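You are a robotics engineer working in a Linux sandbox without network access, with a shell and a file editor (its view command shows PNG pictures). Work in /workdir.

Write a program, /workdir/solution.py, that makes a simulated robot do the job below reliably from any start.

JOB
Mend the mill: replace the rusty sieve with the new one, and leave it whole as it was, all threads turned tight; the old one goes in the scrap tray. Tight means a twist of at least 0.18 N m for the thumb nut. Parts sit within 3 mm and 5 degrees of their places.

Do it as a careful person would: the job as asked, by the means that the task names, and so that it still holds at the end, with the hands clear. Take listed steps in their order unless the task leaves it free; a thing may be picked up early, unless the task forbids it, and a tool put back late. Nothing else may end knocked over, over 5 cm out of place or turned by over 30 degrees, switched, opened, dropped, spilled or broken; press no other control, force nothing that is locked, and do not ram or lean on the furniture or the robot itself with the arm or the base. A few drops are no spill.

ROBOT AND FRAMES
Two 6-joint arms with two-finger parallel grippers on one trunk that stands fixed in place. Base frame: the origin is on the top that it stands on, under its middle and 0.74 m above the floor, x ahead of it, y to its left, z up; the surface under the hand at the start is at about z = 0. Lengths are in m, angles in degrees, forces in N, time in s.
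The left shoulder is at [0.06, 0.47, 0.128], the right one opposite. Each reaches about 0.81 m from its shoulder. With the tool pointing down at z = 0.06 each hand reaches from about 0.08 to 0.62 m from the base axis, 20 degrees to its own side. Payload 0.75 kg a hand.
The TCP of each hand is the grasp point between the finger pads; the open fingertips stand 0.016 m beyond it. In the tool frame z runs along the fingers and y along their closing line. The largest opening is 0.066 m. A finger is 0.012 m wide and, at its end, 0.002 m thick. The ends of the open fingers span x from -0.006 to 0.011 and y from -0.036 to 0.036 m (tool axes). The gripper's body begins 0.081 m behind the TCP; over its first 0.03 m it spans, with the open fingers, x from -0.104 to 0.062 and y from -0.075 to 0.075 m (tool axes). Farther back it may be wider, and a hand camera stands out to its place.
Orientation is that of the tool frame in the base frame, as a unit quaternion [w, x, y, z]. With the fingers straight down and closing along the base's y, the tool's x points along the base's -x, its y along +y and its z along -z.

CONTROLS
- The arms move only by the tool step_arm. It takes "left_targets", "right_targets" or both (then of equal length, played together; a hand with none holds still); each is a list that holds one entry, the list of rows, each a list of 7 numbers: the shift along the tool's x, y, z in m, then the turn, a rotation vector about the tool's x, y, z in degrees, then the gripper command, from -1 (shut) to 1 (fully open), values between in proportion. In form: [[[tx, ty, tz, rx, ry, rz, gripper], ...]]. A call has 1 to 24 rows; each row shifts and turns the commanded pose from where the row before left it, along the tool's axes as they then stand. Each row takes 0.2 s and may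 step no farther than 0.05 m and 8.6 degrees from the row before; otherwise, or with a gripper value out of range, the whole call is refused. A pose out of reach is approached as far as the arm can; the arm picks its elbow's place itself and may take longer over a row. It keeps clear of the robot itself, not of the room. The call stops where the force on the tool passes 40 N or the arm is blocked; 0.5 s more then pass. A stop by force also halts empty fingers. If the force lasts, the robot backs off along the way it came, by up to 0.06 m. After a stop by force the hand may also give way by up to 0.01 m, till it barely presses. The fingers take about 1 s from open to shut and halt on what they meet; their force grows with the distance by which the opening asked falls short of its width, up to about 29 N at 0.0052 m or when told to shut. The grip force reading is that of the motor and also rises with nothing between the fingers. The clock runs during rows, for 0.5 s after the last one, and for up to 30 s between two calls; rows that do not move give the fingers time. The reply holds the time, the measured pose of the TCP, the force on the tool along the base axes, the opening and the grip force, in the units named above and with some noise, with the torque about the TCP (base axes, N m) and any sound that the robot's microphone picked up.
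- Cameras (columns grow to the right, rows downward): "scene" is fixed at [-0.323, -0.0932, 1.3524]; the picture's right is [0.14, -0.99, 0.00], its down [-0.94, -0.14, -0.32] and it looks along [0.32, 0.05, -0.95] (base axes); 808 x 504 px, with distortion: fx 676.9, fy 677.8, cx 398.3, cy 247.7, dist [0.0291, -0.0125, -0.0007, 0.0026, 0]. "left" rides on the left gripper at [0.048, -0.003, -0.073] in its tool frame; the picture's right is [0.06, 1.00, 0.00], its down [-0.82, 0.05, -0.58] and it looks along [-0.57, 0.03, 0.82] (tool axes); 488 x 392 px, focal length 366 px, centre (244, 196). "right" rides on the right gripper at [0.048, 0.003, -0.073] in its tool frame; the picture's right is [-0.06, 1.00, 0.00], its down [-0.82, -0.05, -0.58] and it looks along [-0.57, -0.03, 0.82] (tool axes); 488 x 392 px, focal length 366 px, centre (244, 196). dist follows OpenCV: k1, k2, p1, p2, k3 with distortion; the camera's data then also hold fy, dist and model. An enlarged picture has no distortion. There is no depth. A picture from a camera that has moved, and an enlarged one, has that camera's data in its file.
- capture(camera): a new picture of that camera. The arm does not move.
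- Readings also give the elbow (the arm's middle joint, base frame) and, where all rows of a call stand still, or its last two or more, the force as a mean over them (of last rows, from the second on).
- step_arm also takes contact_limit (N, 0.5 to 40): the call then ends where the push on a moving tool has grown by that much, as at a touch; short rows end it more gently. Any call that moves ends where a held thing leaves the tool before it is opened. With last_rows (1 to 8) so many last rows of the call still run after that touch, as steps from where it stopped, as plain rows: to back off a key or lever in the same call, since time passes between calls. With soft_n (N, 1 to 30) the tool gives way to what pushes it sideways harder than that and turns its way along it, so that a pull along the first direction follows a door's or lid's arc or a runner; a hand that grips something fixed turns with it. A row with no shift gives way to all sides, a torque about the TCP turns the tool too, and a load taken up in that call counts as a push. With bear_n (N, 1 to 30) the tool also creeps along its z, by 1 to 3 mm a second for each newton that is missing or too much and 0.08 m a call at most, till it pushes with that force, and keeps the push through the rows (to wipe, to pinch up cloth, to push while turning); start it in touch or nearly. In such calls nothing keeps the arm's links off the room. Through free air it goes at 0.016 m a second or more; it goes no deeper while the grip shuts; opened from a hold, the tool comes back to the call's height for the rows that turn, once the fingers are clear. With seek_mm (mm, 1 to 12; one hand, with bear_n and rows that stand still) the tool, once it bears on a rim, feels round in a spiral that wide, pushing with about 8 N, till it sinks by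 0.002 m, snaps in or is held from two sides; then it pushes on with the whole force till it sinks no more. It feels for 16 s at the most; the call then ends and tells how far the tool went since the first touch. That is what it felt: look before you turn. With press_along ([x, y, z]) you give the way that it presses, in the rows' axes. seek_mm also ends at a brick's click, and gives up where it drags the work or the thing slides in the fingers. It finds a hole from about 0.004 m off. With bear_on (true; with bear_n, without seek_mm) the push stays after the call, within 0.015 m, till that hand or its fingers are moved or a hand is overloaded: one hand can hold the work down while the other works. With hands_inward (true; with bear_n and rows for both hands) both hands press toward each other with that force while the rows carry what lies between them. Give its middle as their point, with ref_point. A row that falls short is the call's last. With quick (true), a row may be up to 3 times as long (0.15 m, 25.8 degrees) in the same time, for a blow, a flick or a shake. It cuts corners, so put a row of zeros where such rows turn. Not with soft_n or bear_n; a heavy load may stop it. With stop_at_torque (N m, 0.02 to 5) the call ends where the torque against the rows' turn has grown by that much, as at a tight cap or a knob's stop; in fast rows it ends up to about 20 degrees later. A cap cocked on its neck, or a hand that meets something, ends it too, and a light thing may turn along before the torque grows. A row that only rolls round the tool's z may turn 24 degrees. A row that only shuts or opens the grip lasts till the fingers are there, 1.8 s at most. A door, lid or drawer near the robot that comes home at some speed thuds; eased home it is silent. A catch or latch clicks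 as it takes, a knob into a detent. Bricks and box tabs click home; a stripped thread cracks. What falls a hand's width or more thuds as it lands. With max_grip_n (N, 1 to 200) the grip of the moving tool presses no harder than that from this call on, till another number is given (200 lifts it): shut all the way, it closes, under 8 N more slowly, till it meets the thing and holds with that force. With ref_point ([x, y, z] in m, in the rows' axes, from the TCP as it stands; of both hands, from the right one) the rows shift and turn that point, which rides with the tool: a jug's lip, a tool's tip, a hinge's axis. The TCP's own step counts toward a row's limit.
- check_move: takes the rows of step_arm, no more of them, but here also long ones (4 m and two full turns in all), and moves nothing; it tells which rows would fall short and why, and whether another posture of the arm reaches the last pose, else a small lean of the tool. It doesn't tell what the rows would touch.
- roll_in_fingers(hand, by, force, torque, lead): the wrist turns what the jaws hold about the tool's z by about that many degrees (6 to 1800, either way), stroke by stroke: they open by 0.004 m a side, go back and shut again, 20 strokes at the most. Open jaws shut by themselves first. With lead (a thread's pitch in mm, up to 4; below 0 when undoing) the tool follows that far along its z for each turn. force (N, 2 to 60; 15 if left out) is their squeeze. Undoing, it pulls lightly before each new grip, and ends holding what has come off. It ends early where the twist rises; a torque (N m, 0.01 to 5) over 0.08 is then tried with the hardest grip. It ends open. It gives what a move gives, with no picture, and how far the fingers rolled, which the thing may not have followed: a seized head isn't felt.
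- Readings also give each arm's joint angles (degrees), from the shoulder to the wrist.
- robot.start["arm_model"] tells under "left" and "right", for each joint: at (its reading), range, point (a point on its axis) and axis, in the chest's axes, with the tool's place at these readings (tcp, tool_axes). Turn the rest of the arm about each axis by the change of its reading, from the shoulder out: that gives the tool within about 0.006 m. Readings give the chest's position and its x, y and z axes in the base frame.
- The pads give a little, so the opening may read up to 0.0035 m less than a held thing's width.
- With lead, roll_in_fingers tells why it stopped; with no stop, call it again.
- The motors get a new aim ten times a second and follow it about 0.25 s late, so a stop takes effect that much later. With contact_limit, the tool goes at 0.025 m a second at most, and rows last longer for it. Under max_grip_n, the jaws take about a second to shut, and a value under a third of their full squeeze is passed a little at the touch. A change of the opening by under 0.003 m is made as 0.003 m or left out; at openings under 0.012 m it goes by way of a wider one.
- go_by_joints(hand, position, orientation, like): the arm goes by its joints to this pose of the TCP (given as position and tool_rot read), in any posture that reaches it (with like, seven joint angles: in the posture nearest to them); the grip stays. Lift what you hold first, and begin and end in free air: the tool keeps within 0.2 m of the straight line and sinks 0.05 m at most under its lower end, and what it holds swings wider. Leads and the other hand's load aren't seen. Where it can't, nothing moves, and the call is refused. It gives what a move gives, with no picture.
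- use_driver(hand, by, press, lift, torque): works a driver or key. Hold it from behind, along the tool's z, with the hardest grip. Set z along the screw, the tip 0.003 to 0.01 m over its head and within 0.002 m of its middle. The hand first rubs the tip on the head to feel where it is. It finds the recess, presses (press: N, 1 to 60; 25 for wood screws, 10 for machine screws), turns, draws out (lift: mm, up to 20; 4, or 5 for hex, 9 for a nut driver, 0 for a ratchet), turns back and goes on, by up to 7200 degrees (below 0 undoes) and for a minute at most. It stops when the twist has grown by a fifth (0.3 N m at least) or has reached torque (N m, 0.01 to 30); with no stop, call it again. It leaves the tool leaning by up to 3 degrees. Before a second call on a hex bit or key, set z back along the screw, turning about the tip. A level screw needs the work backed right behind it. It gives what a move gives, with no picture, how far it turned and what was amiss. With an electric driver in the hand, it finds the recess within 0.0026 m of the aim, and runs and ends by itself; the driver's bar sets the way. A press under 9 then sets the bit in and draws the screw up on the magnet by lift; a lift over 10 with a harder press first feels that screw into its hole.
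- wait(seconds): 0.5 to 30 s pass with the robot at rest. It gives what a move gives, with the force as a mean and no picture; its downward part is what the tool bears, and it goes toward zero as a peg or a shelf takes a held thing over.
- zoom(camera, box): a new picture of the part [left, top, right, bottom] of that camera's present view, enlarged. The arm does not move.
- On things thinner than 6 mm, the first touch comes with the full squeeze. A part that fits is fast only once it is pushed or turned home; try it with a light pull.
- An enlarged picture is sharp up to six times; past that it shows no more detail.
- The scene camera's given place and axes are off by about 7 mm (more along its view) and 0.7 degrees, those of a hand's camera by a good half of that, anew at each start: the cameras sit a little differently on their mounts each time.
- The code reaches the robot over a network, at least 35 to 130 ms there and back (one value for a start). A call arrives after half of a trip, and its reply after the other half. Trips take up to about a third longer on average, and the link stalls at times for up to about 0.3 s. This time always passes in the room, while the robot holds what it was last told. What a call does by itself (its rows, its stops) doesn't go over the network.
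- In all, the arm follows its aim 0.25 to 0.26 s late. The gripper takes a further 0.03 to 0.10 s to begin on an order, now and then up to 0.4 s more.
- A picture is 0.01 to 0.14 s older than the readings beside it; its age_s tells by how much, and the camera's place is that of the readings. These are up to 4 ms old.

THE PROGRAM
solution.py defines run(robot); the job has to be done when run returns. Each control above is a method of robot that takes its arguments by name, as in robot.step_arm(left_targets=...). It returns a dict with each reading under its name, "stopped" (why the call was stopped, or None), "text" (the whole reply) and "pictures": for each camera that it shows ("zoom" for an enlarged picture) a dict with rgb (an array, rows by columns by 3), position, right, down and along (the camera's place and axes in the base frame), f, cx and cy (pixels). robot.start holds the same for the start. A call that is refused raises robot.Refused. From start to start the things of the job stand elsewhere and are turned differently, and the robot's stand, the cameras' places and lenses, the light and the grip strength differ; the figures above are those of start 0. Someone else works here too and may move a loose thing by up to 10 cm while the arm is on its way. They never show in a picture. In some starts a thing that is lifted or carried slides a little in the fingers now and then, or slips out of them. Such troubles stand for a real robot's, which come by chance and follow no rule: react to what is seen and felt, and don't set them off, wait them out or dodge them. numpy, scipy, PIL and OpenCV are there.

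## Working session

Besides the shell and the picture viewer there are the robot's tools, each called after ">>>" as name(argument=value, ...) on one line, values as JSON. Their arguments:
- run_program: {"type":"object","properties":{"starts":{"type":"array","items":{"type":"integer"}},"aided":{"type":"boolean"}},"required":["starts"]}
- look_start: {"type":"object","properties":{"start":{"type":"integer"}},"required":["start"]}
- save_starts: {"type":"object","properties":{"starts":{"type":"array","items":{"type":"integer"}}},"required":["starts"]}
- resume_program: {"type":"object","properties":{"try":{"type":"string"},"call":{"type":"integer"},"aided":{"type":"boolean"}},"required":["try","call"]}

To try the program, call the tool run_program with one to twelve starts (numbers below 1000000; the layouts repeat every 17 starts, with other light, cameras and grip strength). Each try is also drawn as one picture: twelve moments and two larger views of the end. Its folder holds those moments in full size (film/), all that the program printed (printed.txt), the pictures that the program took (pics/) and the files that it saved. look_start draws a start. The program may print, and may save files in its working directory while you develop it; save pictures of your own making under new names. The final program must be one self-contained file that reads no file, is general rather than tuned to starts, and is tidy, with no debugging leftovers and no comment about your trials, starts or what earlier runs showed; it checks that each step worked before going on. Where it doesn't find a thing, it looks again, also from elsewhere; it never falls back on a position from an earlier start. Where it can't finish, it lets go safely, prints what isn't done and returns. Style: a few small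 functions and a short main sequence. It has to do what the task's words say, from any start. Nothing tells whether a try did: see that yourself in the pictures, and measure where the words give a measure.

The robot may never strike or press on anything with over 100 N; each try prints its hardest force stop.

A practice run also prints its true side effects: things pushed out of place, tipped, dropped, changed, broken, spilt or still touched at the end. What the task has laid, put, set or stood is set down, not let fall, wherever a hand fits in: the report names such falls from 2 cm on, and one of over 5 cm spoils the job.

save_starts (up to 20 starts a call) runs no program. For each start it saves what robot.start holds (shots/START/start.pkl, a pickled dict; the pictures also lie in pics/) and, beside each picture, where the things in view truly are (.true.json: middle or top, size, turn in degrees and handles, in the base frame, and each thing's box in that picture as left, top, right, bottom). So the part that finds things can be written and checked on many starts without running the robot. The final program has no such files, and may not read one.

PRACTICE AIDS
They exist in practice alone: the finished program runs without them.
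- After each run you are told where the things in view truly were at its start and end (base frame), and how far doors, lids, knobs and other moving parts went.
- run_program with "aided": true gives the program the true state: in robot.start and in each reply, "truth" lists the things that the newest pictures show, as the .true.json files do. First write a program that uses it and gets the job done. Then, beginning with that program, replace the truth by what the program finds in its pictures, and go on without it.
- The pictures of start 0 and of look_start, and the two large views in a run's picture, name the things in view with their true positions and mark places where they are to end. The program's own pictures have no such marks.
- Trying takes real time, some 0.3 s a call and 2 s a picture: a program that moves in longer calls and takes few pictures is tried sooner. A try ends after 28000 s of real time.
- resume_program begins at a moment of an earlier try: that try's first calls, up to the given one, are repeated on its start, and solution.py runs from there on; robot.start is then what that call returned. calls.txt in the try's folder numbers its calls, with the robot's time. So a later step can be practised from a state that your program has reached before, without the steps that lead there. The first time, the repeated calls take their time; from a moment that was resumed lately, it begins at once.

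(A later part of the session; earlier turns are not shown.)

```bash
cd /workdir; wc -l src/*.py; cat src/a_head.py src/b_vision.py
```

```text
   63 src/a_head.py
  207 src/b_vision.py
   77 src/c_things.py
  265 src/d_arm.py
  461 src/e_steps.py
 1073 total
"""Mend the food mill: take it apart, swap the sieve and put it together again.

Places are base-frame points in metres and angles are in degrees. The place of
a thing is the middle of its foot. A heading is the way in which a hand's
camera looks, seen from above.
"""
from dataclasses import dataclass
from typing import Callable

import cv2
import numpy as np
from scipy.spatial.transform import Rotation

UP = np.array([0.0, 0.0, 1.0])
FLAT = np.array([1.0, 1.0, 0.0])
WORKSPACE = np.array([[-0.2, -0.65], [0.6, 0.65]])
ROBOT_FEET = [([0, 0, 0], 0.06), ([0.06, 0.47, 0], 0.1), ([0.06, -0.47, 0], 0.1)]


class Failed(Exception):
    """A step did not work."""


# ---------------------------------------------------------------- geometry

def turn(vector):
    return Rotation.from_rotvec(vector, degrees=True).as_matrix()


def turn_of(matrix):
    return Rotation.from_matrix(matrix).as_rotvec(degrees=True)


def unit(vector):
    return vector / np.linalg.norm(vector, axis=-1, keepdims=True)


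def span(vector):
    """Length as seen from above."""
    return np.hypot(vector[..., 0], vector[..., 1])


def bearing(vector):
    return np.degrees(np.arctan2(vector[1], vector[0]))


def toward(heading):
    return turn(heading * UP)[:, 0]


def wrap(angle):
    return (angle + 180) % 360 - 180


def tilt(axes):
    return np.degrees(np.arccos(np.clip(axes[2, 2], -1, 1)))


def attitude(heading, lean=0.0):
    """Tool axes with the fingers down, their tips leaning toward the heading."""
    return turn(heading * UP) @ turn([0, 180 - lean, 0])


# ---------------------------------------------------------------- pictures

class View:
    """A picture as grey, yellowness and redness, with its camera's pose."""

    def __init__(self, picture):
        self.f = picture["f"]
        self.centre = np.array([picture["cx"], picture["cy"]]) - 0.5
        self.eye = np.array(picture["position"])
        self.axes = np.array([picture[k] for k in ("right", "down", "along")]).T
        rgb = cv2.GaussianBlur(picture["rgb"].astype(np.float32), (0, 0), 0.75) + 12
        red, green, blue = cv2.split(np.log(rgb))
        self.tones = cv2.merge([rgb.mean(axis=2), green - blue, red - green])
        self.clear = np.ones_like(red)
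        self.surveyed = False

    def project(self, points):
        seen = (points - self.eye) @ self.axes
        return self.centre + self.f * seen[..., :2] / np.maximum(seen[..., 2:], 1e-3)

    def hide(self, pixels):
        cv2.fillConvexPoly(self.clear, cv2.convexHull(np.int32(pixels)), 0)
        cv2.polylines(self.clear, [cv2.convexHull(np.int32(pixels))], True, 0, 7)

    def sample(self, pixels, blur=0.0):
        """The tones at these pixels, and whether each is in clear view."""
        tones = cv2.GaussianBlur(self.tones, (0, 0), blur) if blur > 0.5 else self.tones
        maps = pixels.astype(np.float32), None, cv2.INTER_LINEAR
        return cv2.remap(tones, *maps), cv2.remap(self.clear, *maps) > 0.99

    def plan(self, corners, level, cell):
        """The picture laid on a level grid: its points, tones and what is in view."""
        x, y = np.meshgrid(*(np.arange(*ends, cell) for ends in corners.T[:2]))
        points = np.dstack([x, y, np.full_like(x, level)])
        blur = 0.3 * cell * self.f / max(self.eye[2] - level, 0.05)
        return points, *self.sample(self.project(points), blur)


# An outline has a row for each point: its place, its tangent and the kind of
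# change that the picture shows across it.
ANY, LIGHTER, DARKER, YELLOWER = range(4)


def circle(radius, level, kind=ANY, count=96, lobes=0.0):
    angle = np.linspace(0, 2 * np.pi, count, endpoint=False)
    radius = radius + lobes * np.cos(12 * angle)
    points = np.c_[radius * np.cos(angle), radius * np.sin(angle), np.full(count, level)]
    tangents = unit(np.roll(points, -1, axis=0) - np.roll(points, 1, axis=0))
    return np.c_[points, tangents, np.full(count, kind)]


def line(start, end, kind, count=20):
    points = start + np.linspace(0.12, 0.88, count)[:, None] * (end - start)
    return np.c_[points, np.tile(unit(end - start), (count, 1)), np.full(count, kind)]


def find_edges(view, pixels, normals, kinds, reach):
    """Along each normal: how far off the best edge is, its weight, and if it is in view."""
    steps = np.arange(-reach - 1.5, reach + 1.6, 0.5)
    tones, clear = view.sample(pixels[:, None] + steps[:, None] * normals[:, None])
    clear, steps = clear[:, 4:] & clear[:, :-4], steps[2:-2]
    grey, yellow, red = np.moveaxis(tones[:, 4:] - tones[:, :-4], 2, 0)
    grey = grey / (cv2.blur(tones[..., 0], (13, 1))[:, 2:-2] + 1)
    changes = [np.sqrt(grey ** 2 + yellow ** 2 + red ** 2), grey, -grey, yellow - np.maximum(red, 0)]
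    rows = np.arange(len(pixels))
    change = np.stack(changes)[kinds.astype(int), rows] * clear
    middle = change[:, 1:-1]
    peaks = (middle >= change[:, :-2]) & (middle > change[:, 2:]) & clear[:, 2:] & clear[:, :-2]
    score = np.sqrt(np.maximum(middle, 0)) * peaks * np.exp(-0.5 * (steps[1:-1] / reach) ** 2)
    best = score.argmax(axis=1) + 1
    before, peak, after = (change[rows, best + k] for k in (-1, 0, 1))
    between = np.clip((after - before) / np.maximum(2 * peak - before - after, 1e-6), -1, 1)
    weights = np.clip((peak - 0.04) / 0.08, 0, 1) * (score.max(axis=1) > 0)
    return steps[best] + 0.25 * between, weights, clear[:, len(steps) // 2]


@dataclass
class Fit:
    place: np.ndarray
    axes: np.ndarray
    quality: float  # share of the outline in view that lies on an edge
    seen: float  # share of the outline in view


def fit_outline(view, outline, place, axes, slack, reaches):
    """Shift and turn an outline, by about the slack, onto the picture's edges."""
    def pose(change):
        change = change * slack
        return place + change[:3], turn(change[3:]) @ axes

    def pixels(change, along=0.0):
        origin, frame = pose(change)
        return view.project(origin + (outline[:, :3] + along * outline[:, 3:6]) @ frame.T)

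    change = np.zeros(6)
    for reach in reaches:
        now = pixels(change)
        normals = unit(pixels(change, 1e-4) - now)[:, ::-1] * [-1, 1]
        off, weights, seen = find_edges(view, now, normals, outline[:, 6], reach)
        slopes = np.array([((pixels(change + 1e-3 * e) - now) * normals).sum(axis=1) * 1e3
                           for e in np.eye(6)])
        step = np.zeros(6)
        for scale in np.geomspace(reach, max(reach / 8, 0.4), 6):
            trust = 0.3 * weights / (1 + ((off - step @ slopes) / scale) ** 2) ** 2 / scale ** 2
            step = np.linalg.solve(slopes * trust @ slopes.T + np.eye(6),
                                   slopes * trust @ off - change)
        change += step
    hits = (abs(off - step @ slopes) < 0.8) & (weights > 0.2)
    return Fit(*pose(change), hits.sum() / max(seen.sum(), 20), seen.mean())


def ring_mean(values, clear, inner, outer, waves=0):
    """For each cell of a plan, the mean of the values on a ring round it."""
    y, x = np.mgrid[-outer:outer + 1, -outer:outer + 1]
    ring = np.clip(np.minimum(np.hypot(x, y) - inner, outer - np.hypot(x, y)) + 1, 0, 1)
    ring /= ring.sum()
    angle = waves * np.arctan2(y, x)

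    def total(image, kernel):
        return cv2.filter2D(np.float32(image * clear), -1, kernel, borderType=cv2.BORDER_CONSTANT)

    found = total(np.real(values), ring * np.cos(angle))
    if waves:
        found += total(np.imag(values), ring * np.sin(angle))
    return found / np.maximum(total(1.0, ring), 0.45)


def likely_places(view, thing, level, corners):
    """Where discs of the thing's size and colour stand on this level, the likeliest first."""
    cells = 10
    points, tones, clear = view.plan(corners, level + thing.face, thing.radius / cells)
    grey, yellow, red = cv2.split(tones)
    clear = cv2.erode(np.float32(clear), np.ones((3, 3)))
    tones = np.dstack([np.log(grey + 1), yellow, red])
    slope = (cv2.Sobel(tones, -1, 1, 0, ksize=5) + 1j * cv2.Sobel(tones, -1, 0, 1, ksize=5)) / 128
    grain = (slope ** 2).sum(axis=2) / ((abs(slope) ** 2).sum(axis=2) + 0.03 ** 2)
    edged = ring_mean(grain, clear, cells, cells, waves=2)
    coloured = ring_mean(thing.colour(grey, yellow, red), clear, 0, cells - 1)
    apart = ring_mean(is_table(grey, yellow, red) | is_blue(grey, yellow, red), clear, cells + 1, cells + 4)
    score = edged * np.minimum(coloured / 0.6, 1) * np.minimum(apart / thing.apart, 1)
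    for place, radius in ROBOT_FEET:
        score *= span(points - place) > radius + thing.radius - 0.03
    for _ in range(3):
        best = np.unravel_index(score.argmax(), score.shape)
        if score[best] > 0.25:
            yield points[best] - thing.face * UP
        score *= span(points - points[best]) > thing.radius


def fit_thing(view, thing, place, axes=np.eye(3), rise=0.001, lean=0.5):
    """The best fit of the thing near this pose; rise and lean say how far off those may be."""
    pixel = np.linalg.norm(place + thing.face * UP - view.eye) / view.f
    reach = np.clip((0.002 + 0.06 * thing.radius) / pixel, 3, 30)
    slack = np.array([0.004, 0.004, rise, lean, lean, 5.0 * (len(thing.yaws) > 1)])
    reaches = np.round(np.geomspace(reach, 2, 5))
    nudges = [0 * UP] + [0.003 * toward(way) for way in range(0, 360, 90)]
    return max((fit_outline(view, thing.outline, place + nudge, axes @ turn(yaw * UP), slack, reaches)
                for nudge in nudges for yaw in thing.yaws), key=lambda fit: fit.quality)


def patches(view, colour, level, corners):
    """The points of each patch of this colour on a level, the largest first."""
    points, tones, clear = view.plan(corners, level, 0.002)
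    labels = cv2.connectedComponents(np.uint8(colour(*cv2.split(tones)) & clear))[1]
    sizes = np.bincount(labels.ravel())
    return [points[labels == k] for k in np.argsort(-sizes) if k and sizes[k] > 25]


def find_square(view, thing, level, corners):
    for patch in patches(view, thing.colour, level + thing.face, corners):
        middle, sides, yaw = cv2.minAreaRect(np.float32(patch[:, :2]))
        if np.allclose(sides, 2 * thing.radius, atol=0.018):
            return Fit(np.r_[middle, level], turn(yaw * UP), 1.0, 1.0)
    return None


def find_in(view, thing, level, corners=WORKSPACE):
    """The thing, wherever it stands on this level in the picture, or None."""
    if thing.outline is None:
        return find_square(view, thing, level, corners)
    rise, lean = (0.002, 0.5) if view.surveyed else (0.01, 3.0)
    for place in likely_places(view, thing, level, corners):
        fit = Fit(place, np.eye(3), 1.0, 1.0)
        if thing.radius > 0.05:
            rim = circle(thing.radius, thing.face, YELLOWER)
            reach = np.ptp(view.project(place + rim[:, :3])[:, 0]) / 10
            fit = fit_outline(view, rim, place, fit.axes, np.array([0.01, 0.01, rise, lean, lean, 0]),
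                              np.round(np.geomspace(np.clip(reach, 4, 40), 3, 5)))
        fit = fit_thing(view, thing, fit.place, fit.axes, rise, lean)
        if fit.quality > thing.quality:
            return fit
    return None


def square(middle, half):
    return middle[:2] + np.array([[-half], [half]])


def red_bearing(view, middle, radius, least):
    """The bearing of a red patch of the least size about that far from the middle, or None."""
    for patch in patches(view, is_red, middle[2], square(middle, radius + 0.08)):
        way = patch.mean(axis=0) - middle
        if len(patch) > least and abs(span(way) - radius) < 0.3 * radius:
            return bearing(way)
    return None
```

```bash
cd /workdir; cat src/c_things.py src/d_arm.py
```

```text
# ---------------------------------------------------------------- things

def is_table(grey, yellow, red):
    return (yellow > 0.22) & (yellow < 0.62) & (red > -0.06) & (red < 0.2) & (grey > 70)


def is_steel(grey, yellow, red):
    return (yellow < 0.25) & (abs(red) < 0.13) & (grey > 80)


def is_brass(grey, yellow, red):
    return (yellow + red > 0.72) & (red < 0.5 * yellow)


def is_rust(grey, yellow, red):
    return (red > 0.18) & (red < 0.65) & (red > 0.6 * yellow)


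def is_black(grey, yellow, red):
    return (grey < 100) & (yellow < 0.2) & (abs(red) < 0.12)


def is_blue(grey, yellow, red):
    return (red < -0.09) & (yellow < 0.05)


def is_red(grey, yellow, red):
    return red > 0.45 + 0.7 * np.maximum(yellow, 0)


def is_bowl(grey, yellow, red):
    return ((yellow < 0.27) & (red > -0.07) & (grey > 60)) | is_rust(grey, yellow, red)


@dataclass(frozen=True, eq=False)
class Thing:
    """A round thing. It is found by its face, a level disc, and gripped below its top."""
    name: str
    colour: Callable
    radius: float
    face: float
    outline: np.ndarray = None
    width: float = 0.0
    top: float = 0.0
    depth: float = 0.0
    seat: float = 0.0  # height of its foot in the mill
    apart: float = 0.5  # share of the ground that shows round its face
    yaws: tuple = (0,)
    quality: float = 0.5
    girth: float = 0.057  # radius of its widest round part


def hub(radius, level):
    return np.vstack([circle(radius, level, count=64), circle(0.0055, level, count=24)])


def sieve(name, colour):
    outline = np.vstack([circle(0.0563, 0.004, count=240), hub(0.0105, 0.0245)])
    return Thing(name, colour, 0.0563, 0.004, outline, width=0.021, top=0.024, depth=0.014,
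                 seat=0.036, quality=0.55)


POST_TOP = 0.091
MILL = Thing("mill", is_bowl, 0.0962, 0.084,
             np.vstack([circle(0.0962, 0.084, count=120), circle(0.0904, 0.0842, count=120),
                        circle(0.0588, 0.0361, DARKER)]), quality=0.45)
TRAY = Thing("scrap tray", is_blue, 0.081, 0.02)
NUT = Thing("thumb nut", is_black, 0.016, 0.019, circle(0.01605, 0.019, count=144, lobes=0.00057),
            width=0.0315, top=0.019, depth=0.014, seat=0.082, yaws=(0, 10, 20), quality=0.6, girth=0.017)
COLLAR = Thing("brass collar", is_brass, 0.012, 0.012, hub(0.01195, 0.012),
               width=0.024, top=0.012, depth=0.008, seat=0.070, girth=0.013)
CRANK = Thing("crank", is_steel, 0.016, 0.032, hub(0.016, 0.032),
              width=0.032, top=0.032, depth=0.009, seat=0.038, apart=0.15, quality=0.62, girth=0.03)
OLD_SIEVE = sieve("rusty sieve", is_rust)
NEW_SIEVE = sieve("new sieve", is_steel)


# ---------------------------------------------------------------- arms

CLEAR_LEVEL = 0.185  # at this height the hand and its load pass over the mill
FINGERTIP = 0.016
REACH = 0.7


def finger_corners(width, side):
    """The end of a finger as the hand's camera sees it, in the tool frame."""
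    corners = np.array([[0.0121, 0.0104, -0.004], [0.0087, 0, FINGERTIP],
                        [-0.0018, 0, FINGERTIP], [-0.0089, 0.0019, -0.004]])
    return (corners + [0, width / 2, 0]) * [1, side, 1]


class Arm:
    """One arm, with three poses: as commanded (aim), as read, and as it truly is."""

    def __init__(self, robot, name):
        self.robot, self.name = robot, name
        self.model = robot.start["arm_model"][name]
        self.shoulder = np.add(self.model["point"][1], robot.start["chest position"]) * FLAT
        self.side = np.sign(self.shoulder[1])
        self.offsets, self.surveyed, self.table = np.zeros(6), False, 0.0
        self.grip, self.lean = 1.0, 0.0
        self.held, self.held_place, self.held_axes = None, None, None
        self.note(robot.start)
        self.aim_place, self.aim_axes = self.place, self.axes
        view = View(robot.start["pictures"][name])
        self.camera_axes = self.axes.T @ view.axes
        self.camera = self.camera_given = self.axes.T @ (view.eye - self.place)

    def note(self, reply):
        def read(key):
            return np.array(reply[f"{self.name}_{key}"])

        self.width, self.joints = read("gripper_width"), read("joint angles")
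        self.load = np.r_[read("contact_force"), read("ft_torque")]
        self.push, self.twist = self.load[2], self.load[5]
        self.read_place = read("position")
        self.read_axes = Rotation.from_quat(np.roll(read("tool_rot"), -1)).as_matrix()

    def jacobian(self):
        """The tool's shift and turn for each radian of each joint."""
        frame, origin, axes, points = np.eye(3), np.zeros(3), [], []
        for k, (low, high) in enumerate(self.model["range"]):
            if low < high:
                axis, point = np.array(self.model["axis"][k]), np.array(self.model["point"][k])
                axes.append(frame @ axis)
                points.append(frame @ point + origin)
                frame = frame @ turn(axis * (self.joints[k] - self.model["at"][k]))
                origin = points[-1] - frame @ point
        levers = frame @ self.model["tcp"] + origin - np.array(points)
        return np.hstack([np.cross(axes, levers), axes]).T

    @property
    def place(self):
        return self.read_place + self.jacobian()[:3] @ self.offsets

    @property
    def axes(self):
        return turn(np.degrees(self.jacobian()[3:] @ self.offsets)) @ self.read_axes

    @property
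    def heading(self):
        return bearing(-self.axes[:, 0])

    def play(self, rows, **limits):
        """Run rows of shifts and turns; tell why they were stopped, or None."""
        for first in range(0, len(rows), 24):
            batch = [[*map(float, row), self.grip] for row in rows[first:first + 24]]
            reply = self.robot.step_arm(**{f"{self.name}_targets": [batch]}, **limits)
            self.note(reply)
            if reply["stopped"]:
                self.aim_place, self.aim_axes = self.read_place, self.read_axes
            else:
                for row in batch:
                    self.aim_place = self.aim_place + self.aim_axes @ row[:3]
                    self.aim_axes = self.aim_axes @ turn(row[3:6])
            if self.held and self.width < self.held.width - 0.007:
                lost, self.held = self.held, None
                raise Failed(f"the {lost.name} slipped from the fingers")
            if reply["stopped"]:
                return reply["stopped"]
        return None

    def shift(self, way, spin=(0, 0, 0), step=0.03):
        """Shift and turn the aim, along and about the base axes."""
        spin = self.aim_axes.T @ spin
        count = int(np.ceil(max(np.linalg.norm(way) / step, np.linalg.norm(spin) / 8.5, 1)))
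        return self.play([np.r_[(self.aim_axes @ turn(spin * k / count)).T @ way, spin] / count
                          for k in range(count)])

    def joint_turns(self, way, spin):
        return np.linalg.lstsq(self.jacobian(), np.r_[way, np.radians(spin)], rcond=0.005)[0]

    def turns_to(self, place, axes):
        return self.joint_turns(place - self.read_place, turn_of(axes @ self.read_axes.T))

    def friction(self):
        """How far the aim of each joint has to lead before the joint follows."""
        return np.radians([0.15, 2.5 * span(self.read_place - self.shoulder), 0.43, 0.19, 0.25, 0.2])

    def reckon_aim(self, old_place, old_axes, most):
        """Correct the record of the aim: a joint that has turned freely trails it by its friction."""
        went, friction = -self.turns_to(old_place, old_axes), self.friction()
        lead = np.clip(self.turns_to(self.aim_place, self.aim_axes), -most * friction, most * friction)
        turned = abs(went) > 0.004 + 0.25 * np.linalg.norm(self.read_place - old_place)
        gap = self.jacobian() @ np.where(turned, np.sign(went) * friction, lead)
        self.aim_place = self.read_place + gap[:3]
        self.aim_axes = turn(np.degrees(gap[3:])) @ self.read_axes

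    def move(self, place, axes):
        """Go straight to about this pose through free air."""
        for _ in range(2):
            way = place - self.place + self.read_place - self.aim_place
            spin = turn_of(self.read_axes @ self.axes.T @ axes @ self.aim_axes.T)
            before = self.read_place, self.read_axes
            if self.shift(way, spin):
                raise Failed(f"the {self.name} arm met something")
            self.reckon_aim(*before, most=1)
            if np.linalg.norm(place - self.place) < 0.015 and np.linalg.norm(turn_of(axes.T @ self.axes)) < 2.5:
                return

    def travel(self, place, heading, lean=None):
        """Go up, across and down to this pose. The hand turns by way of the front."""
        lean = self.lean if lean is None else lean
        if self.place[2] < CLEAR_LEVEL - 0.025:
            self.move(self.place * FLAT + CLEAR_LEVEL * UP, self.axes)
        above = place * FLAT + max(place[2], CLEAR_LEVEL) * UP
        if abs(heading - self.heading) > 150:
            self.move((self.place + above) / 2, attitude((heading + self.heading) / 2, lean))
        self.move(above, attitude(heading, lean))
        if place[2] < CLEAR_LEVEL:
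            self.move(place, attitude(heading, lean))

    def rest(self):
        place = self.shoulder + [0.22, 0, 0.22]
        if np.linalg.norm(place - self.place) > 0.03:
            self.travel(place, -40 * self.side, 0)

    def bear(self, depth):
        """Aim this far below the tool; beyond the joints' friction, a millimetre is a newton."""
        self.shift((self.read_place[2] - self.aim_place[2] - depth) * UP)

    def relax(self):
        self.shift(self.read_place - self.aim_place, turn_of(self.read_axes @ self.aim_axes.T))

    def creep(self, goal, axes, rise):
        """A step up or down that steers toward the goal and allows for the joints' friction."""
        way = np.clip(0.8 * (goal - self.place) * FLAT, -0.004, 0.004) + rise * UP
        spin = turn_of(axes @ self.axes.T)
        turns = self.joint_turns(way, spin - np.clip(spin, -0.6, 0.6))
        lead = np.sign(turns) * self.turns_to(self.aim_place, self.aim_axes)
        slack = np.clip(0.7 * self.friction() - lead, 0, 1.5 * abs(turns))
        step = self.jacobian() @ (turns + np.sign(turns) * slack)
        before = self.read_place, self.read_axes
        stopped = self.shift(step[:3], np.degrees(step[3:]), step=0.005)
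        if self.push < 10:
            self.reckon_aim(*before, most=3)
        return stopped

    def rise(self, height):
        """Go straight up."""
        goal, axes = self.place + height * UP, self.axes
        for _ in range(20):
            left = goal[2] - self.place[2]
            if left < 0.003:
                return
            if self.creep(goal, axes, min(left + 0.001, 0.012)):
                break
        raise Failed(f"the {self.name} arm is held back")

    def sink(self, goal, axes, beyond=0.0):
        """Go down to the goal in ever shorter steps, and that far beyond it, or till a touch."""
        for _ in range(30):
            level = self.place[2]
            left = level - goal[2]
            if left + beyond < 0.0008:
                return
            step = min(np.clip(left / 2, 0.002, 0.012), left + beyond)
            if self.creep(goal, axes, -step) or (self.push > 15 and level - self.place[2] < 0.4 * step):
                return

    def settle(self, goal, axes):
        """Come exactly to a goal in free air, below the hand or close to it."""
        self.sink(goal, axes)
        for attempt in range(12):
            way = goal - self.place
            if span(way) < 0.0007 + 0.00007 * attempt and abs(way[2]) < 0.0012 + 0.0001 * attempt:
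                return
            if self.push > 20 or self.creep(goal, axes, np.clip(0.8 * way[2], -0.002, 0.01)):
                break
        raise Failed(f"the {self.name} hand does not get to its place")

    def jaws(self, width):
        grip = float(np.clip(width / 0.033 - 1, -1, 1))
        if grip != self.grip:
            self.grip = grip
            self.play([np.zeros(6)])

    def roll(self, angle, step=22.5, **limits):
        """Roll about the fingers; above zero is clockwise as seen from above."""
        count = int(np.ceil(abs(angle) / step))
        return self.play([[0, 0, 0, 0, 0, angle / count]] * count, **limits)

    def look(self, masked=True):
        """A picture from the hand's camera, less the fingers."""
        view = View(self.robot.capture(camera=self.name)["pictures"][self.name])
        self.read_axes = Rotation.from_matrix(view.axes @ self.camera_axes.T).as_matrix()
        self.read_place = view.eye - self.read_axes @ self.camera_given
        place, axes = self.place, self.axes
        view.eye, view.axes = place + axes @ self.camera, axes @ self.camera_axes
        view.surveyed = self.surveyed
        for side in (-1, 1) if masked else ():
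            upper, tip, heel, lower = view.project(place + finger_corners(self.width, side) @ axes.T)
            upper, lower = tip + 4 * (upper - tip), heel + 4 * (lower - heel)
            view.hide([upper, tip, heel, lower, [upper[0], lower[1]]])
        return view

    def look_past(self):
        """A picture less the fingers and what they hold."""
        view = self.look()
        if self.held:
            body = np.vstack([circle(self.held.girth, level) for level in (0, self.held.face)])[:, :3]
            view.hide(view.project(self.place + (self.held_place + body @ self.held_axes.T) @ self.axes.T))
        return view

    def find_camera(self):
        """Correct the camera's place on the hand by where it sees the fingertips."""
        outline = []
        for side, kind in ((-1, DARKER), (1, LIGHTER)):
            corners = finger_corners(self.width, side)
            outline += [line(start, end, kind) for start, end in zip(corners, corners[1:])]
        view = self.look(masked=False)
        fit = fit_outline(view, np.vstack(outline), self.place, self.axes,
                          np.array([0.004, 0.004, 0.004, 0.2, 0.2, 0.4]), (30, 20, 10, 5, 3, 2))
        if fit.quality > 0.8:
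            tips = np.array([0.003, 0, FINGERTIP])
            self.camera = self.camera + tips - self.axes.T @ (fit.place + fit.axes @ tips - self.place)
        return fit.quality > 0.8

    def compass(self):
        """Headings in which the camera sees all the table that this arm reaches."""
        return np.arange(-105, 50, 25) * self.side

    def look_toward(self, heading):
        self.travel(self.shoulder + 0.22 * toward(heading) + 0.3 * UP, heading, -12)
        self.jaws(0.066)
        return self.look()

    def headings(self, place):
        """The least and the greatest heading that the hand can have at a place."""
        return np.clip(bearing(place - self.shoulder) + np.array([-155, 155]), -90, 90)

    def heading_for(self, place, back=0.0):
        """The easiest heading with which the hand, that far short of a place, clears the robot."""
        def cost(heading):
            hand = place - back * toward(heading)
            nose = hand + 0.1 * toward(heading)
            return (abs(heading - bearing(place - self.shoulder)) / 3000 + max(0.14 - span(nose), 0)
                    + max(0.21 - span(hand - self.shoulder), 0))

        return min(range(-90, 91, 5), key=cost)
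```

```bash
cd /workdir; cat src/e_steps.py
```

```text
# ---------------------------------------------------------------- finding things

class Bench:
    """The two arms and what is known of the things on the table."""

    def __init__(self, robot):
        self.robot = robot
        self.arms = [Arm(robot, name) for name in ("left", "right")]
        self.fitter = self.carrier = None  # the arm for the small parts and that for the sieves
        self.places = {}
        self.on_post = {OLD_SIEVE, CRANK, COLLAR, NUT}
        self.scene_error = np.zeros(3)
        self.ground = self.room = None  # points of the table and the bare space round each
        self.handle = self.knob_home = None  # bearings of the mill's handle and the crank's knob
        self.knob_in_hand = 0.0

    def nearest(self, thing):
        return min(self.arms, key=lambda arm: span(self.places[thing] - arm.shoulder))

    def scene(self, corners):
        """The scene camera's picture of this part of the table."""
        wide = View(self.robot.start["pictures"]["scene"])
        points = np.array([[x, y, z] for x in corners[:, 0] for y in corners[:, 1] for z in (0, 0.1)])
        pixels = np.clip(wide.project(points), 0, wide.clear.shape[::-1]).astype(int)
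        box = pixels.min(axis=0).tolist() + pixels.max(axis=0).tolist()
        view = View(self.robot.zoom(camera="scene", box=box)["pictures"]["zoom"])
        view.eye = view.eye - self.scene_error
        return view

    def outlooks(self, place=None):
        """Pictures of the table: the scene camera's, near a place first, then those of the hands."""
        tiles = [square(np.array([0.2, y]), 0.3) for y in (0, -0.35, 0.35)]
        for corners in tiles if place is None else [square(place, 0.22)] + tiles:
            self.clear()
            yield self.scene(corners)
        for arm in self.arms:
            for heading in arm.compass():
                self.clear(but=arm)
                yield arm.look_toward(heading)

    def clear(self, but=None):
        for arm in self.arms:
            if arm is not but:
                arm.rest()


def sightings(bench, thing):
    """Where a thing may be: where it was last, then wherever a picture shows its like."""
    last = bench.places.get(thing)
    if last is not None:
        yield last * FLAT
    for view in bench.outlooks(last):
        fit = find_in(view, thing, 0.0)
        if fit:
            yield (fit.place + thing.face * fit.axes[:, 2]) * FLAT
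    raise Failed(f"the {thing.name} was not found")


def look_at(arm, thing, place, height, ahead):
    """Look for a thing near a place, with the camera that high over it and that far short of it."""
    heading = arm.heading_for(place, ahead - 0.048)
    arm.travel(place * FLAT - (ahead - 0.048) * toward(heading) + (thing.face + height - 0.073) * UP, heading, 0)
    arm.jaws(0.066)
    return find_in(arm.look(), thing, arm.table, square(place, 0.13 + thing.radius))


def locate(bench, arm, thing):
    """Find a thing from high up and then measure it from near by."""
    height = 0.14 + 1.4 * thing.radius
    for guess in sightings(bench, thing):
        if span(guess - arm.shoulder) > REACH:
            continue
        bench.clear(but=arm)
        fit = look_at(arm, thing, guess, 0.28, 0.156)
        if fit and (thing.radius < 0.08 or span(fit.place - guess) > 0.03):
            guess = fit.place
            fit = look_at(arm, thing, guess, height, thing.radius + 0.25 * height)
        if fit and span(fit.place - guess) < 0.03:
            bench.places[thing] = fit.place + thing.face * (fit.axes[:, 2] - UP)
            return bench.places[thing]


def survey(bench, arm):
    """Fit the offsets of the arm's joints so that all views show the mill level and in one place."""
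    arm.offsets, arm.surveyed = np.zeros(6), False
    place = locate(bench, arm, MILL) * FLAT
    ahead = bearing(place - arm.shoulder)
    terms = [np.diag(1 / np.r_[np.radians([1, 1, 1.5, 2.5, 2.5, 2.5]), np.inf, np.inf, 0.002])]
    values = [np.zeros(9)]
    for swing, lean, back, level in ((0, 0, 0.1, 0.22), (0, 15, 0.13, 0.19), (45, 0, 0.08, 0.2),
                                     (85, 0, 0.05, 0.19), (0, 0, 0.06, 0.19), (0, 0, 0.03, 0.17)):
        heading = ahead + swing * arm.side
        hand = place - back * toward(heading) + level * UP
        hand -= max(span(hand - arm.shoulder) - 0.52, 0) * toward(ahead)
        arm.travel(hand, heading, lean)
        view = arm.look()
        fit = max(filter(None, [fit_thing(view, MILL, place, rise=0.005, lean=3),
                                find_in(view, MILL, place[2], square(place, 0.2))]),
                  key=lambda fit: fit.quality)
        if fit.quality < 0.62:
            continue
        top, slopes = fit.place + 0.07 * fit.axes[:, 2], arm.jacobian()
        shifts = slopes[:3] + np.cross(slopes[3:].T, top - arm.place).T
        terms += [np.c_[shifts, -np.eye(3)] / 0.0006, np.c_[slopes[3:5], np.zeros((2, 3))] / 0.003,
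                  np.c_[slopes[:3], np.zeros((3, 3))] / 0.02]
        values += [(shifts @ arm.offsets - top + 0.07 * UP) / 0.0006,
                   (slopes[3:5] @ arm.offsets + np.cross(fit.axes[:, 2], UP)[:2]) / 0.003, np.zeros(3)]
        answer = np.linalg.lstsq(np.vstack(terms), np.concatenate(values), rcond=None)[0]
        arm.offsets, place = answer[:6], answer[6:]
    if len(terms) < 12 or np.std(np.vstack(terms) @ answer - np.concatenate(values)) > 1.8:
        raise Failed(f"the {arm.name} camera's views of the mill disagree")
    arm.surveyed, arm.table, bench.places[MILL] = True, place[2], place


def check_mill(bench, arm):
    """Measure the mill anew from right above it, or see at least that it has not moved."""
    fit = fit_thing(arm.look_past(), MILL, bench.places[MILL] * FLAT + arm.table * UP, rise=0.002, lean=0.3)
    if fit.quality < 0.35:
        raise Failed("the mill is not where it was")
    if fit.seen > 0.2:
        bench.places[MILL] = fit.place + MILL.face * (fit.axes[:, 2] - UP)
    return bench.places[MILL]


def handle_bearing(bench):
    """Which way the mill's handle points in the scene camera's picture, or None."""
    bench.clear()
    corners = square(bench.places[MILL], 0.26)
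    view = bench.scene(corners)
    mill = find_in(view, MILL, 0.0, corners)
    return mill and red_bearing(view, mill.place + MILL.face * mill.axes[:, 2], 0.19, 250)


def knob_bearing(arm, foot):
    """Which way the knob of the crank at this place points."""
    heading = arm.heading_for(foot, 0.1)
    for back in (0.11, 0.06, 0.16):
        arm.travel(foot - back * toward(heading) + 0.24 * UP, heading, 0)
        arm.jaws(0.066)
        knob = red_bearing(arm.look(), foot + 0.08 * UP, 0.07, 90)
        if knob is not None:
            return knob
    raise Failed("the crank's knob is not in view")


def map_room(bench):
    """See where the table is bare, with nothing over it."""
    cell, levels = 0.005, (0.0, 0.08)
    free = [False for _ in levels]
    bench.clear()
    for view in [bench.scene(WORKSPACE), *map(bench.fitter.look_toward, bench.fitter.compass())]:
        for k, level in enumerate(levels):
            points, tones, clear = view.plan(WORKSPACE, level, cell)
            free[k] = free[k] | np.pad((clear & is_table(*cv2.split(tones)))[2:-2, 2:-2], 2)
    low, high = (cv2.distanceTransform(cv2.medianBlur(np.uint8(f), 3), cv2.DIST_L2, 5) for f in free)
    bench.ground, bench.room = points * FLAT, np.minimum(cell * low + 0.02, cell * high + 0.01)


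def free_spot(bench, arm, part):
    """A bare place on the table for a part, in easy reach and apart from the other things."""
    room = bench.room * (abs(span(bench.ground - arm.shoulder) - 0.35) < 0.1) * (bench.ground[..., 0] > 0.1)
    for other in bench.places.keys() - bench.on_post - {part}:
        size = 0.085 if other is CRANK else other.radius
        room = np.minimum(room, span(bench.ground - bench.places[other]) - size)
    need, enough = (0.05, 0.09) if part.girth < 0.03 else (0.075, 0.13)
    merit = np.minimum(room, enough) - 0.05 * span(bench.ground - bench.places[MILL])
    best = np.unravel_index(merit.argmax(), merit.shape)
    if room[best] < need:
        raise Failed(f"there is no room for the {part.name}")
    return bench.ground[best] + arm.table * UP


# ---------------------------------------------------------------- handling parts

def rest_level(part):
    """How high the part's foot is when it lies loose on the post."""
    return POST_TOP - 0.0015 if part is NUT else part.seat


def grip_place(part, foot, heading):
    """Where the tool has to be to hold a part in the middle of the pads; the nut, on its axis."""
    return foot + (part.top - part.depth + FINGERTIP) * UP + (part is not NUT) * 0.0025 * toward(heading)


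def grip(arm, part):
    arm.jaws(0)
    if abs(arm.width + 0.0015 - part.width) > 0.003:
        let_go(arm, part)
        raise Failed(f"the fingers missed the {part.name}")


def let_go(arm, part):
    arm.held = None
    arm.relax()
    arm.jaws(part.width + 0.018)
    arm.rise(0.025)


def pick(bench, arm, part):
    """Find a part, on the post or on the table, grip it and lift it clear."""
    mounted = part in bench.on_post
    foot = locate(bench, arm, MILL) + rest_level(part) * UP if mounted else locate(bench, arm, part)
    heading = arm.heading_for(foot)
    if part is CRANK:
        knob = knob_bearing(arm, foot)
        heading = knob + np.clip(wrap(bench.knob_home), *arm.headings(bench.places[MILL])) - bench.knob_home
        heading = np.clip(wrap(heading if abs(wrap(heading)) < 100 else heading + 180), *arm.headings(foot))
    arm.jaws(part.width + 0.018)
    arm.travel(grip_place(part, foot, heading) + 0.03 * UP, heading)
    fit = fit_thing(arm.look(), part, foot)
    bench.places[part] = fit.place
    if fit.quality < part.quality:
        bench.on_post.discard(part)
        raise Failed(f"the {part.name} is not where it was")
    arm.settle(grip_place(part, fit.place, heading), attitude(heading, arm.lean))
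    grip(arm, part)
    arm.held, arm.held_axes = part, arm.axes.T @ turn(knob * UP if part is CRANK else 0 * UP)
    arm.held_place = arm.axes.T @ (fit.place - arm.place) * [1, 0, 1]
    arm.rise(arm.table + POST_TOP + 0.012 - fit.place[2] if mounted else 0.012)
    bench.on_post.discard(part)


def check_hold(arm):
    """Measure how the part sits in the fingers."""
    part = arm.held
    fit = fit_thing(arm.look(), part, arm.place + arm.axes @ arm.held_place, arm.axes @ arm.held_axes,
                    rise=0.003, lean=2)
    if fit.quality < part.quality:
        raise Failed(f"the {part.name} cannot be made out in the fingers")
    arm.held_place, arm.held_axes = arm.axes.T @ (fit.place - arm.place), arm.axes.T @ fit.axes


def set_down(bench, arm, foot):
    """Stand the held part on a level place."""
    part, heading = arm.held, arm.heading_for(foot)
    axes = attitude(heading, arm.lean)
    arm.travel(foot - axes @ arm.held_place + 0.045 * UP, heading)
    bench.places[part] = foot
    check_hold(arm)
    goal = foot - axes @ arm.held_place
    arm.sink(goal, axes, beyond=0.005)
    if arm.place[2] > goal[2] + 0.007:
        raise Failed(f"something is under the {part.name}")
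    let_go(arm, part)


def slip_on(bench, arm, heading):
    """Lower the held part over the post till it sits."""
    part, axes = arm.held, attitude(heading, arm.lean)
    arm.travel(bench.places[MILL] - axes @ arm.held_place + (POST_TOP + 0.03) * UP, heading)
    check_hold(arm)
    middle = check_mill(bench, arm) - axes @ arm.held_place
    for count in range(12):
        goal = middle + 0.001 * np.sqrt(count) * toward(137.5 * count)
        arm.settle(goal + (POST_TOP + 0.004) * UP, axes)
        bench.on_post.add(part)
        arm.sink(goal + (POST_TOP - 0.004) * UP, axes)
        if arm.push < 15:
            arm.sink(goal + rest_level(part) * UP, axes, beyond=0.004)
        if abs(arm.place[2] - goal[2] - rest_level(part)) < 0.004:
            return
        arm.rise(goal[2] + POST_TOP + 0.01 - arm.place[2])
    raise Failed(f"the {part.name} does not go down the post")


def is_seated(bench, arm, part):
    """Whether the part under the open hand is down on its seat in the mill."""
    seat = bench.places[MILL] * FLAT + (arm.table + part.seat) * UP
    fit = fit_thing(arm.look(), part, seat, rise=0.003)
    return fit.quality > part.quality and span(fit.place - seat) < 0.008 and fit.place[2] < seat[2] + 0.0035


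# ---------------------------------------------------------------- the nut

TIGHT = 0.38  # N m as read, which includes the wrist's friction


def meet_nut(bench, arm, heading, level):
    """Bring the open fingers round the nut, which is about that high; tell how high it is."""
    if abs(arm.heading - heading) > 10 or span(arm.place - bench.places[MILL]) > 0.01:
        mill = locate(bench, arm, MILL)
        arm.jaws(NUT.width + 0.014)
        arm.travel(grip_place(NUT, mill + level * UP, heading) + 0.03 * UP, heading)
    nut = fit_thing(arm.look(), NUT, bench.places[MILL] + level * UP, rise=0.003)
    if nut.quality < NUT.quality:
        raise Failed("the thumb nut is not on the post")
    top = nut.place + NUT.top * nut.axes[:, 2]
    bench.places[MILL] = top * FLAT + bench.places[MILL] * UP
    goal = grip_place(NUT, top - NUT.top * UP, heading)
    if span(goal - arm.place) > 0.0013 or abs(goal[2] - arm.place[2]) > 0.003:
        arm.settle(goal, attitude(heading))
    return top[2] - NUT.top - bench.places[MILL][2]


def stroke(arm, work):
    """Grip the nut, do the work on it, open and roll back."""
    start = arm.heading
    grip(arm, NUT)
    outcome = work()
    arm.relax()
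    arm.jaws(NUT.width + 0.014)
    arm.roll(arm.heading - start)
    return outcome


def unscrew(bench):
    """Turn the nut left till it is at the post's end and rises no more."""
    def work():
        arm.bear(0.009)
        arm.roll(arm.heading - last)

    arm, levels = bench.fitter, [NUT.seat + 0.003]
    first, last = arm.headings(bench.places[MILL])
    for _ in range(26):
        levels.append(meet_nut(bench, arm, first, levels[-1]))
        if len(levels) > 4 and levels[-1] > POST_TOP - 0.004 and levels[-1] - levels[-4] < 0.0009:
            arm.rise(0.025)
            return
        stroke(arm, work)
    raise Failed("the thumb nut does not come off")


def tighten(bench):
    """Turn the nut right, bearing on it so that the mill stays put, till it is tight."""
    def work():
        arm.bear(0.011)
        arm.roll(arm.heading - last, step=12, stop_at_torque=0.15)
        for _ in range(int((arm.heading - last) / 4)):
            arm.bear(0.013)
            arm.roll(4)
            if arm.twist > TIGHT:
                return True
        return False

    arm, level = bench.fitter, rest_level(NUT) - 0.003
    last, first = arm.headings(bench.places[MILL])
    for _ in range(26):
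        level = meet_nut(bench, arm, first, level)
        if stroke(arm, work):
            arm.rise(0.025)
            if not is_seated(bench, arm, NUT):
                raise Failed("the thumb nut binds before it is down")
            return
    raise Failed("the thumb nut does not get tight")


# ---------------------------------------------------------------- the job

def get_ready(bench):
    """Find the things, and learn how the arms and their cameras truly stand."""
    bench.clear()
    for arm in bench.arms:
        if not (arm.find_camera() or any(arm.look_toward(way) and arm.find_camera() for way in arm.compass())):
            raise Failed(f"the {arm.name} camera does not see the fingers")
    for thing in (NEW_SIEVE, TRAY, MILL):
        bench.places[thing] = next(sightings(bench, thing))
    rough, bench.handle = bench.places[MILL], handle_bearing(bench)
    fitter, carrier = bench.fitter, bench.carrier = bench.nearest(MILL), bench.nearest(NEW_SIEVE)
    if carrier is not fitter:
        survey(bench, carrier)
        carrier.lean = float(np.clip(200 * (span(bench.places[MILL] - carrier.shoulder) - 0.5), 0, 17))
    survey(bench, fitter)
    bench.scene_error += rough - bench.places[MILL] * FLAT
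    bench.knob_home = knob_bearing(fitter, bench.places[MILL] + CRANK.seat * UP)
    map_room(bench)


def take_off(bench, part):
    spot = free_spot(bench, bench.fitter, part)
    pick(bench, bench.fitter, part)
    set_down(bench, bench.fitter, spot)


def scrap_sieve(bench):
    arm = bench.carrier
    tray = locate(bench, arm, TRAY)
    pick(bench, arm, OLD_SIEVE)
    set_down(bench, arm, tray + 0.004 * UP)
    if span(locate(bench, arm, OLD_SIEVE) - locate(bench, arm, TRAY)) > 0.02:
        raise Failed("the rusty sieve is not in the tray")


def put_on(bench, part):
    arm = bench.carrier if part is NEW_SIEVE else bench.fitter
    handle = handle_bearing(bench) if part is CRANK else None
    if None not in (handle, bench.handle):
        bench.knob_home, bench.handle = wrap(bench.knob_home + handle - bench.handle), handle
    mill = locate(bench, arm, MILL)
    heading = arm.headings(mill)[1] if part is NUT else arm.heading_for(mill)
    if part is NEW_SIEVE:
        arm.travel(grip_place(part, mill + (POST_TOP + 0.02) * UP, heading), heading)
        check_mill(bench, arm)
    pick(bench, arm, part)
    if part is CRANK:
        knob = bearing(attitude(0) @ arm.held_axes[:, 0])
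        heading = np.clip(wrap(bench.knob_home - knob), *arm.headings(mill) + [-5, 5])
    slip_on(bench, arm, heading)
    if part is NUT:
        stroke(arm, lambda: start_thread(arm, mill))
        return
    let_go(arm, part)
    if not is_seated(bench, arm, part):
        raise Failed(f"the {part.name} does not sit in its place")


def start_thread(arm, mill):
    arm.held = None
    arm.bear(0.011)
    arm.roll(arm.heading - arm.headings(mill)[0], step=12, stop_at_torque=0.15)


def back_off(bench):
    """Set down whatever a hand holds, and take the hands away."""
    for arm in bench.arms:
        part = arm.held
        if part in bench.on_post and arm.place[2] < arm.table + POST_TOP + arm.held_place[2] - 0.004:
            arm.sink(arm.place * FLAT + (arm.table + part.seat + arm.held_place[2]) * UP, arm.axes, 0.004)
            let_go(arm, part)
        elif part:
            bench.on_post.discard(part)
            arm.rise(0.02)
            set_down(bench, arm, free_spot(bench, arm, part))
        elif arm.place[2] < CLEAR_LEVEL - 0.025:
            let_go(arm, NUT)
    bench.clear()


def persist(bench, step, *arguments):
    """Do a step; after a mishap, back off and begin it again. Tell whether it is done."""
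    for _ in range(4):
        try:
            step(bench, *arguments)
            return True
        except (Failed, bench.robot.Refused) as mishap:
            print(f"Mishap: {mishap}.")
        try:
            back_off(bench)
        except (Failed, bench.robot.Refused) as mishap:
            print(f"Cannot back off: {mishap}.")
            return False
    return False


STEPS = [
    ("find the things", get_ready),
    ("unscrew the thumb nut", unscrew),
    *((f"take off the {part.name}", take_off, part) for part in (NUT, COLLAR, CRANK)),
    ("put the rusty sieve in the scrap tray", scrap_sieve),
    *((f"put on the {part.name}", put_on, part) for part in (NEW_SIEVE, CRANK, COLLAR, NUT)),
    ("tighten the thumb nut", tighten),
    ("take the hands away", Bench.clear),
]


def run(robot):
    bench = Bench(robot)
    for done, (_, *step) in enumerate(STEPS):
        if not persist(bench, *step):
            print("Not done: " + "; ".join(name for name, *_ in STEPS[done:]) + ".")
            return
    print("The mill is mended.")
```

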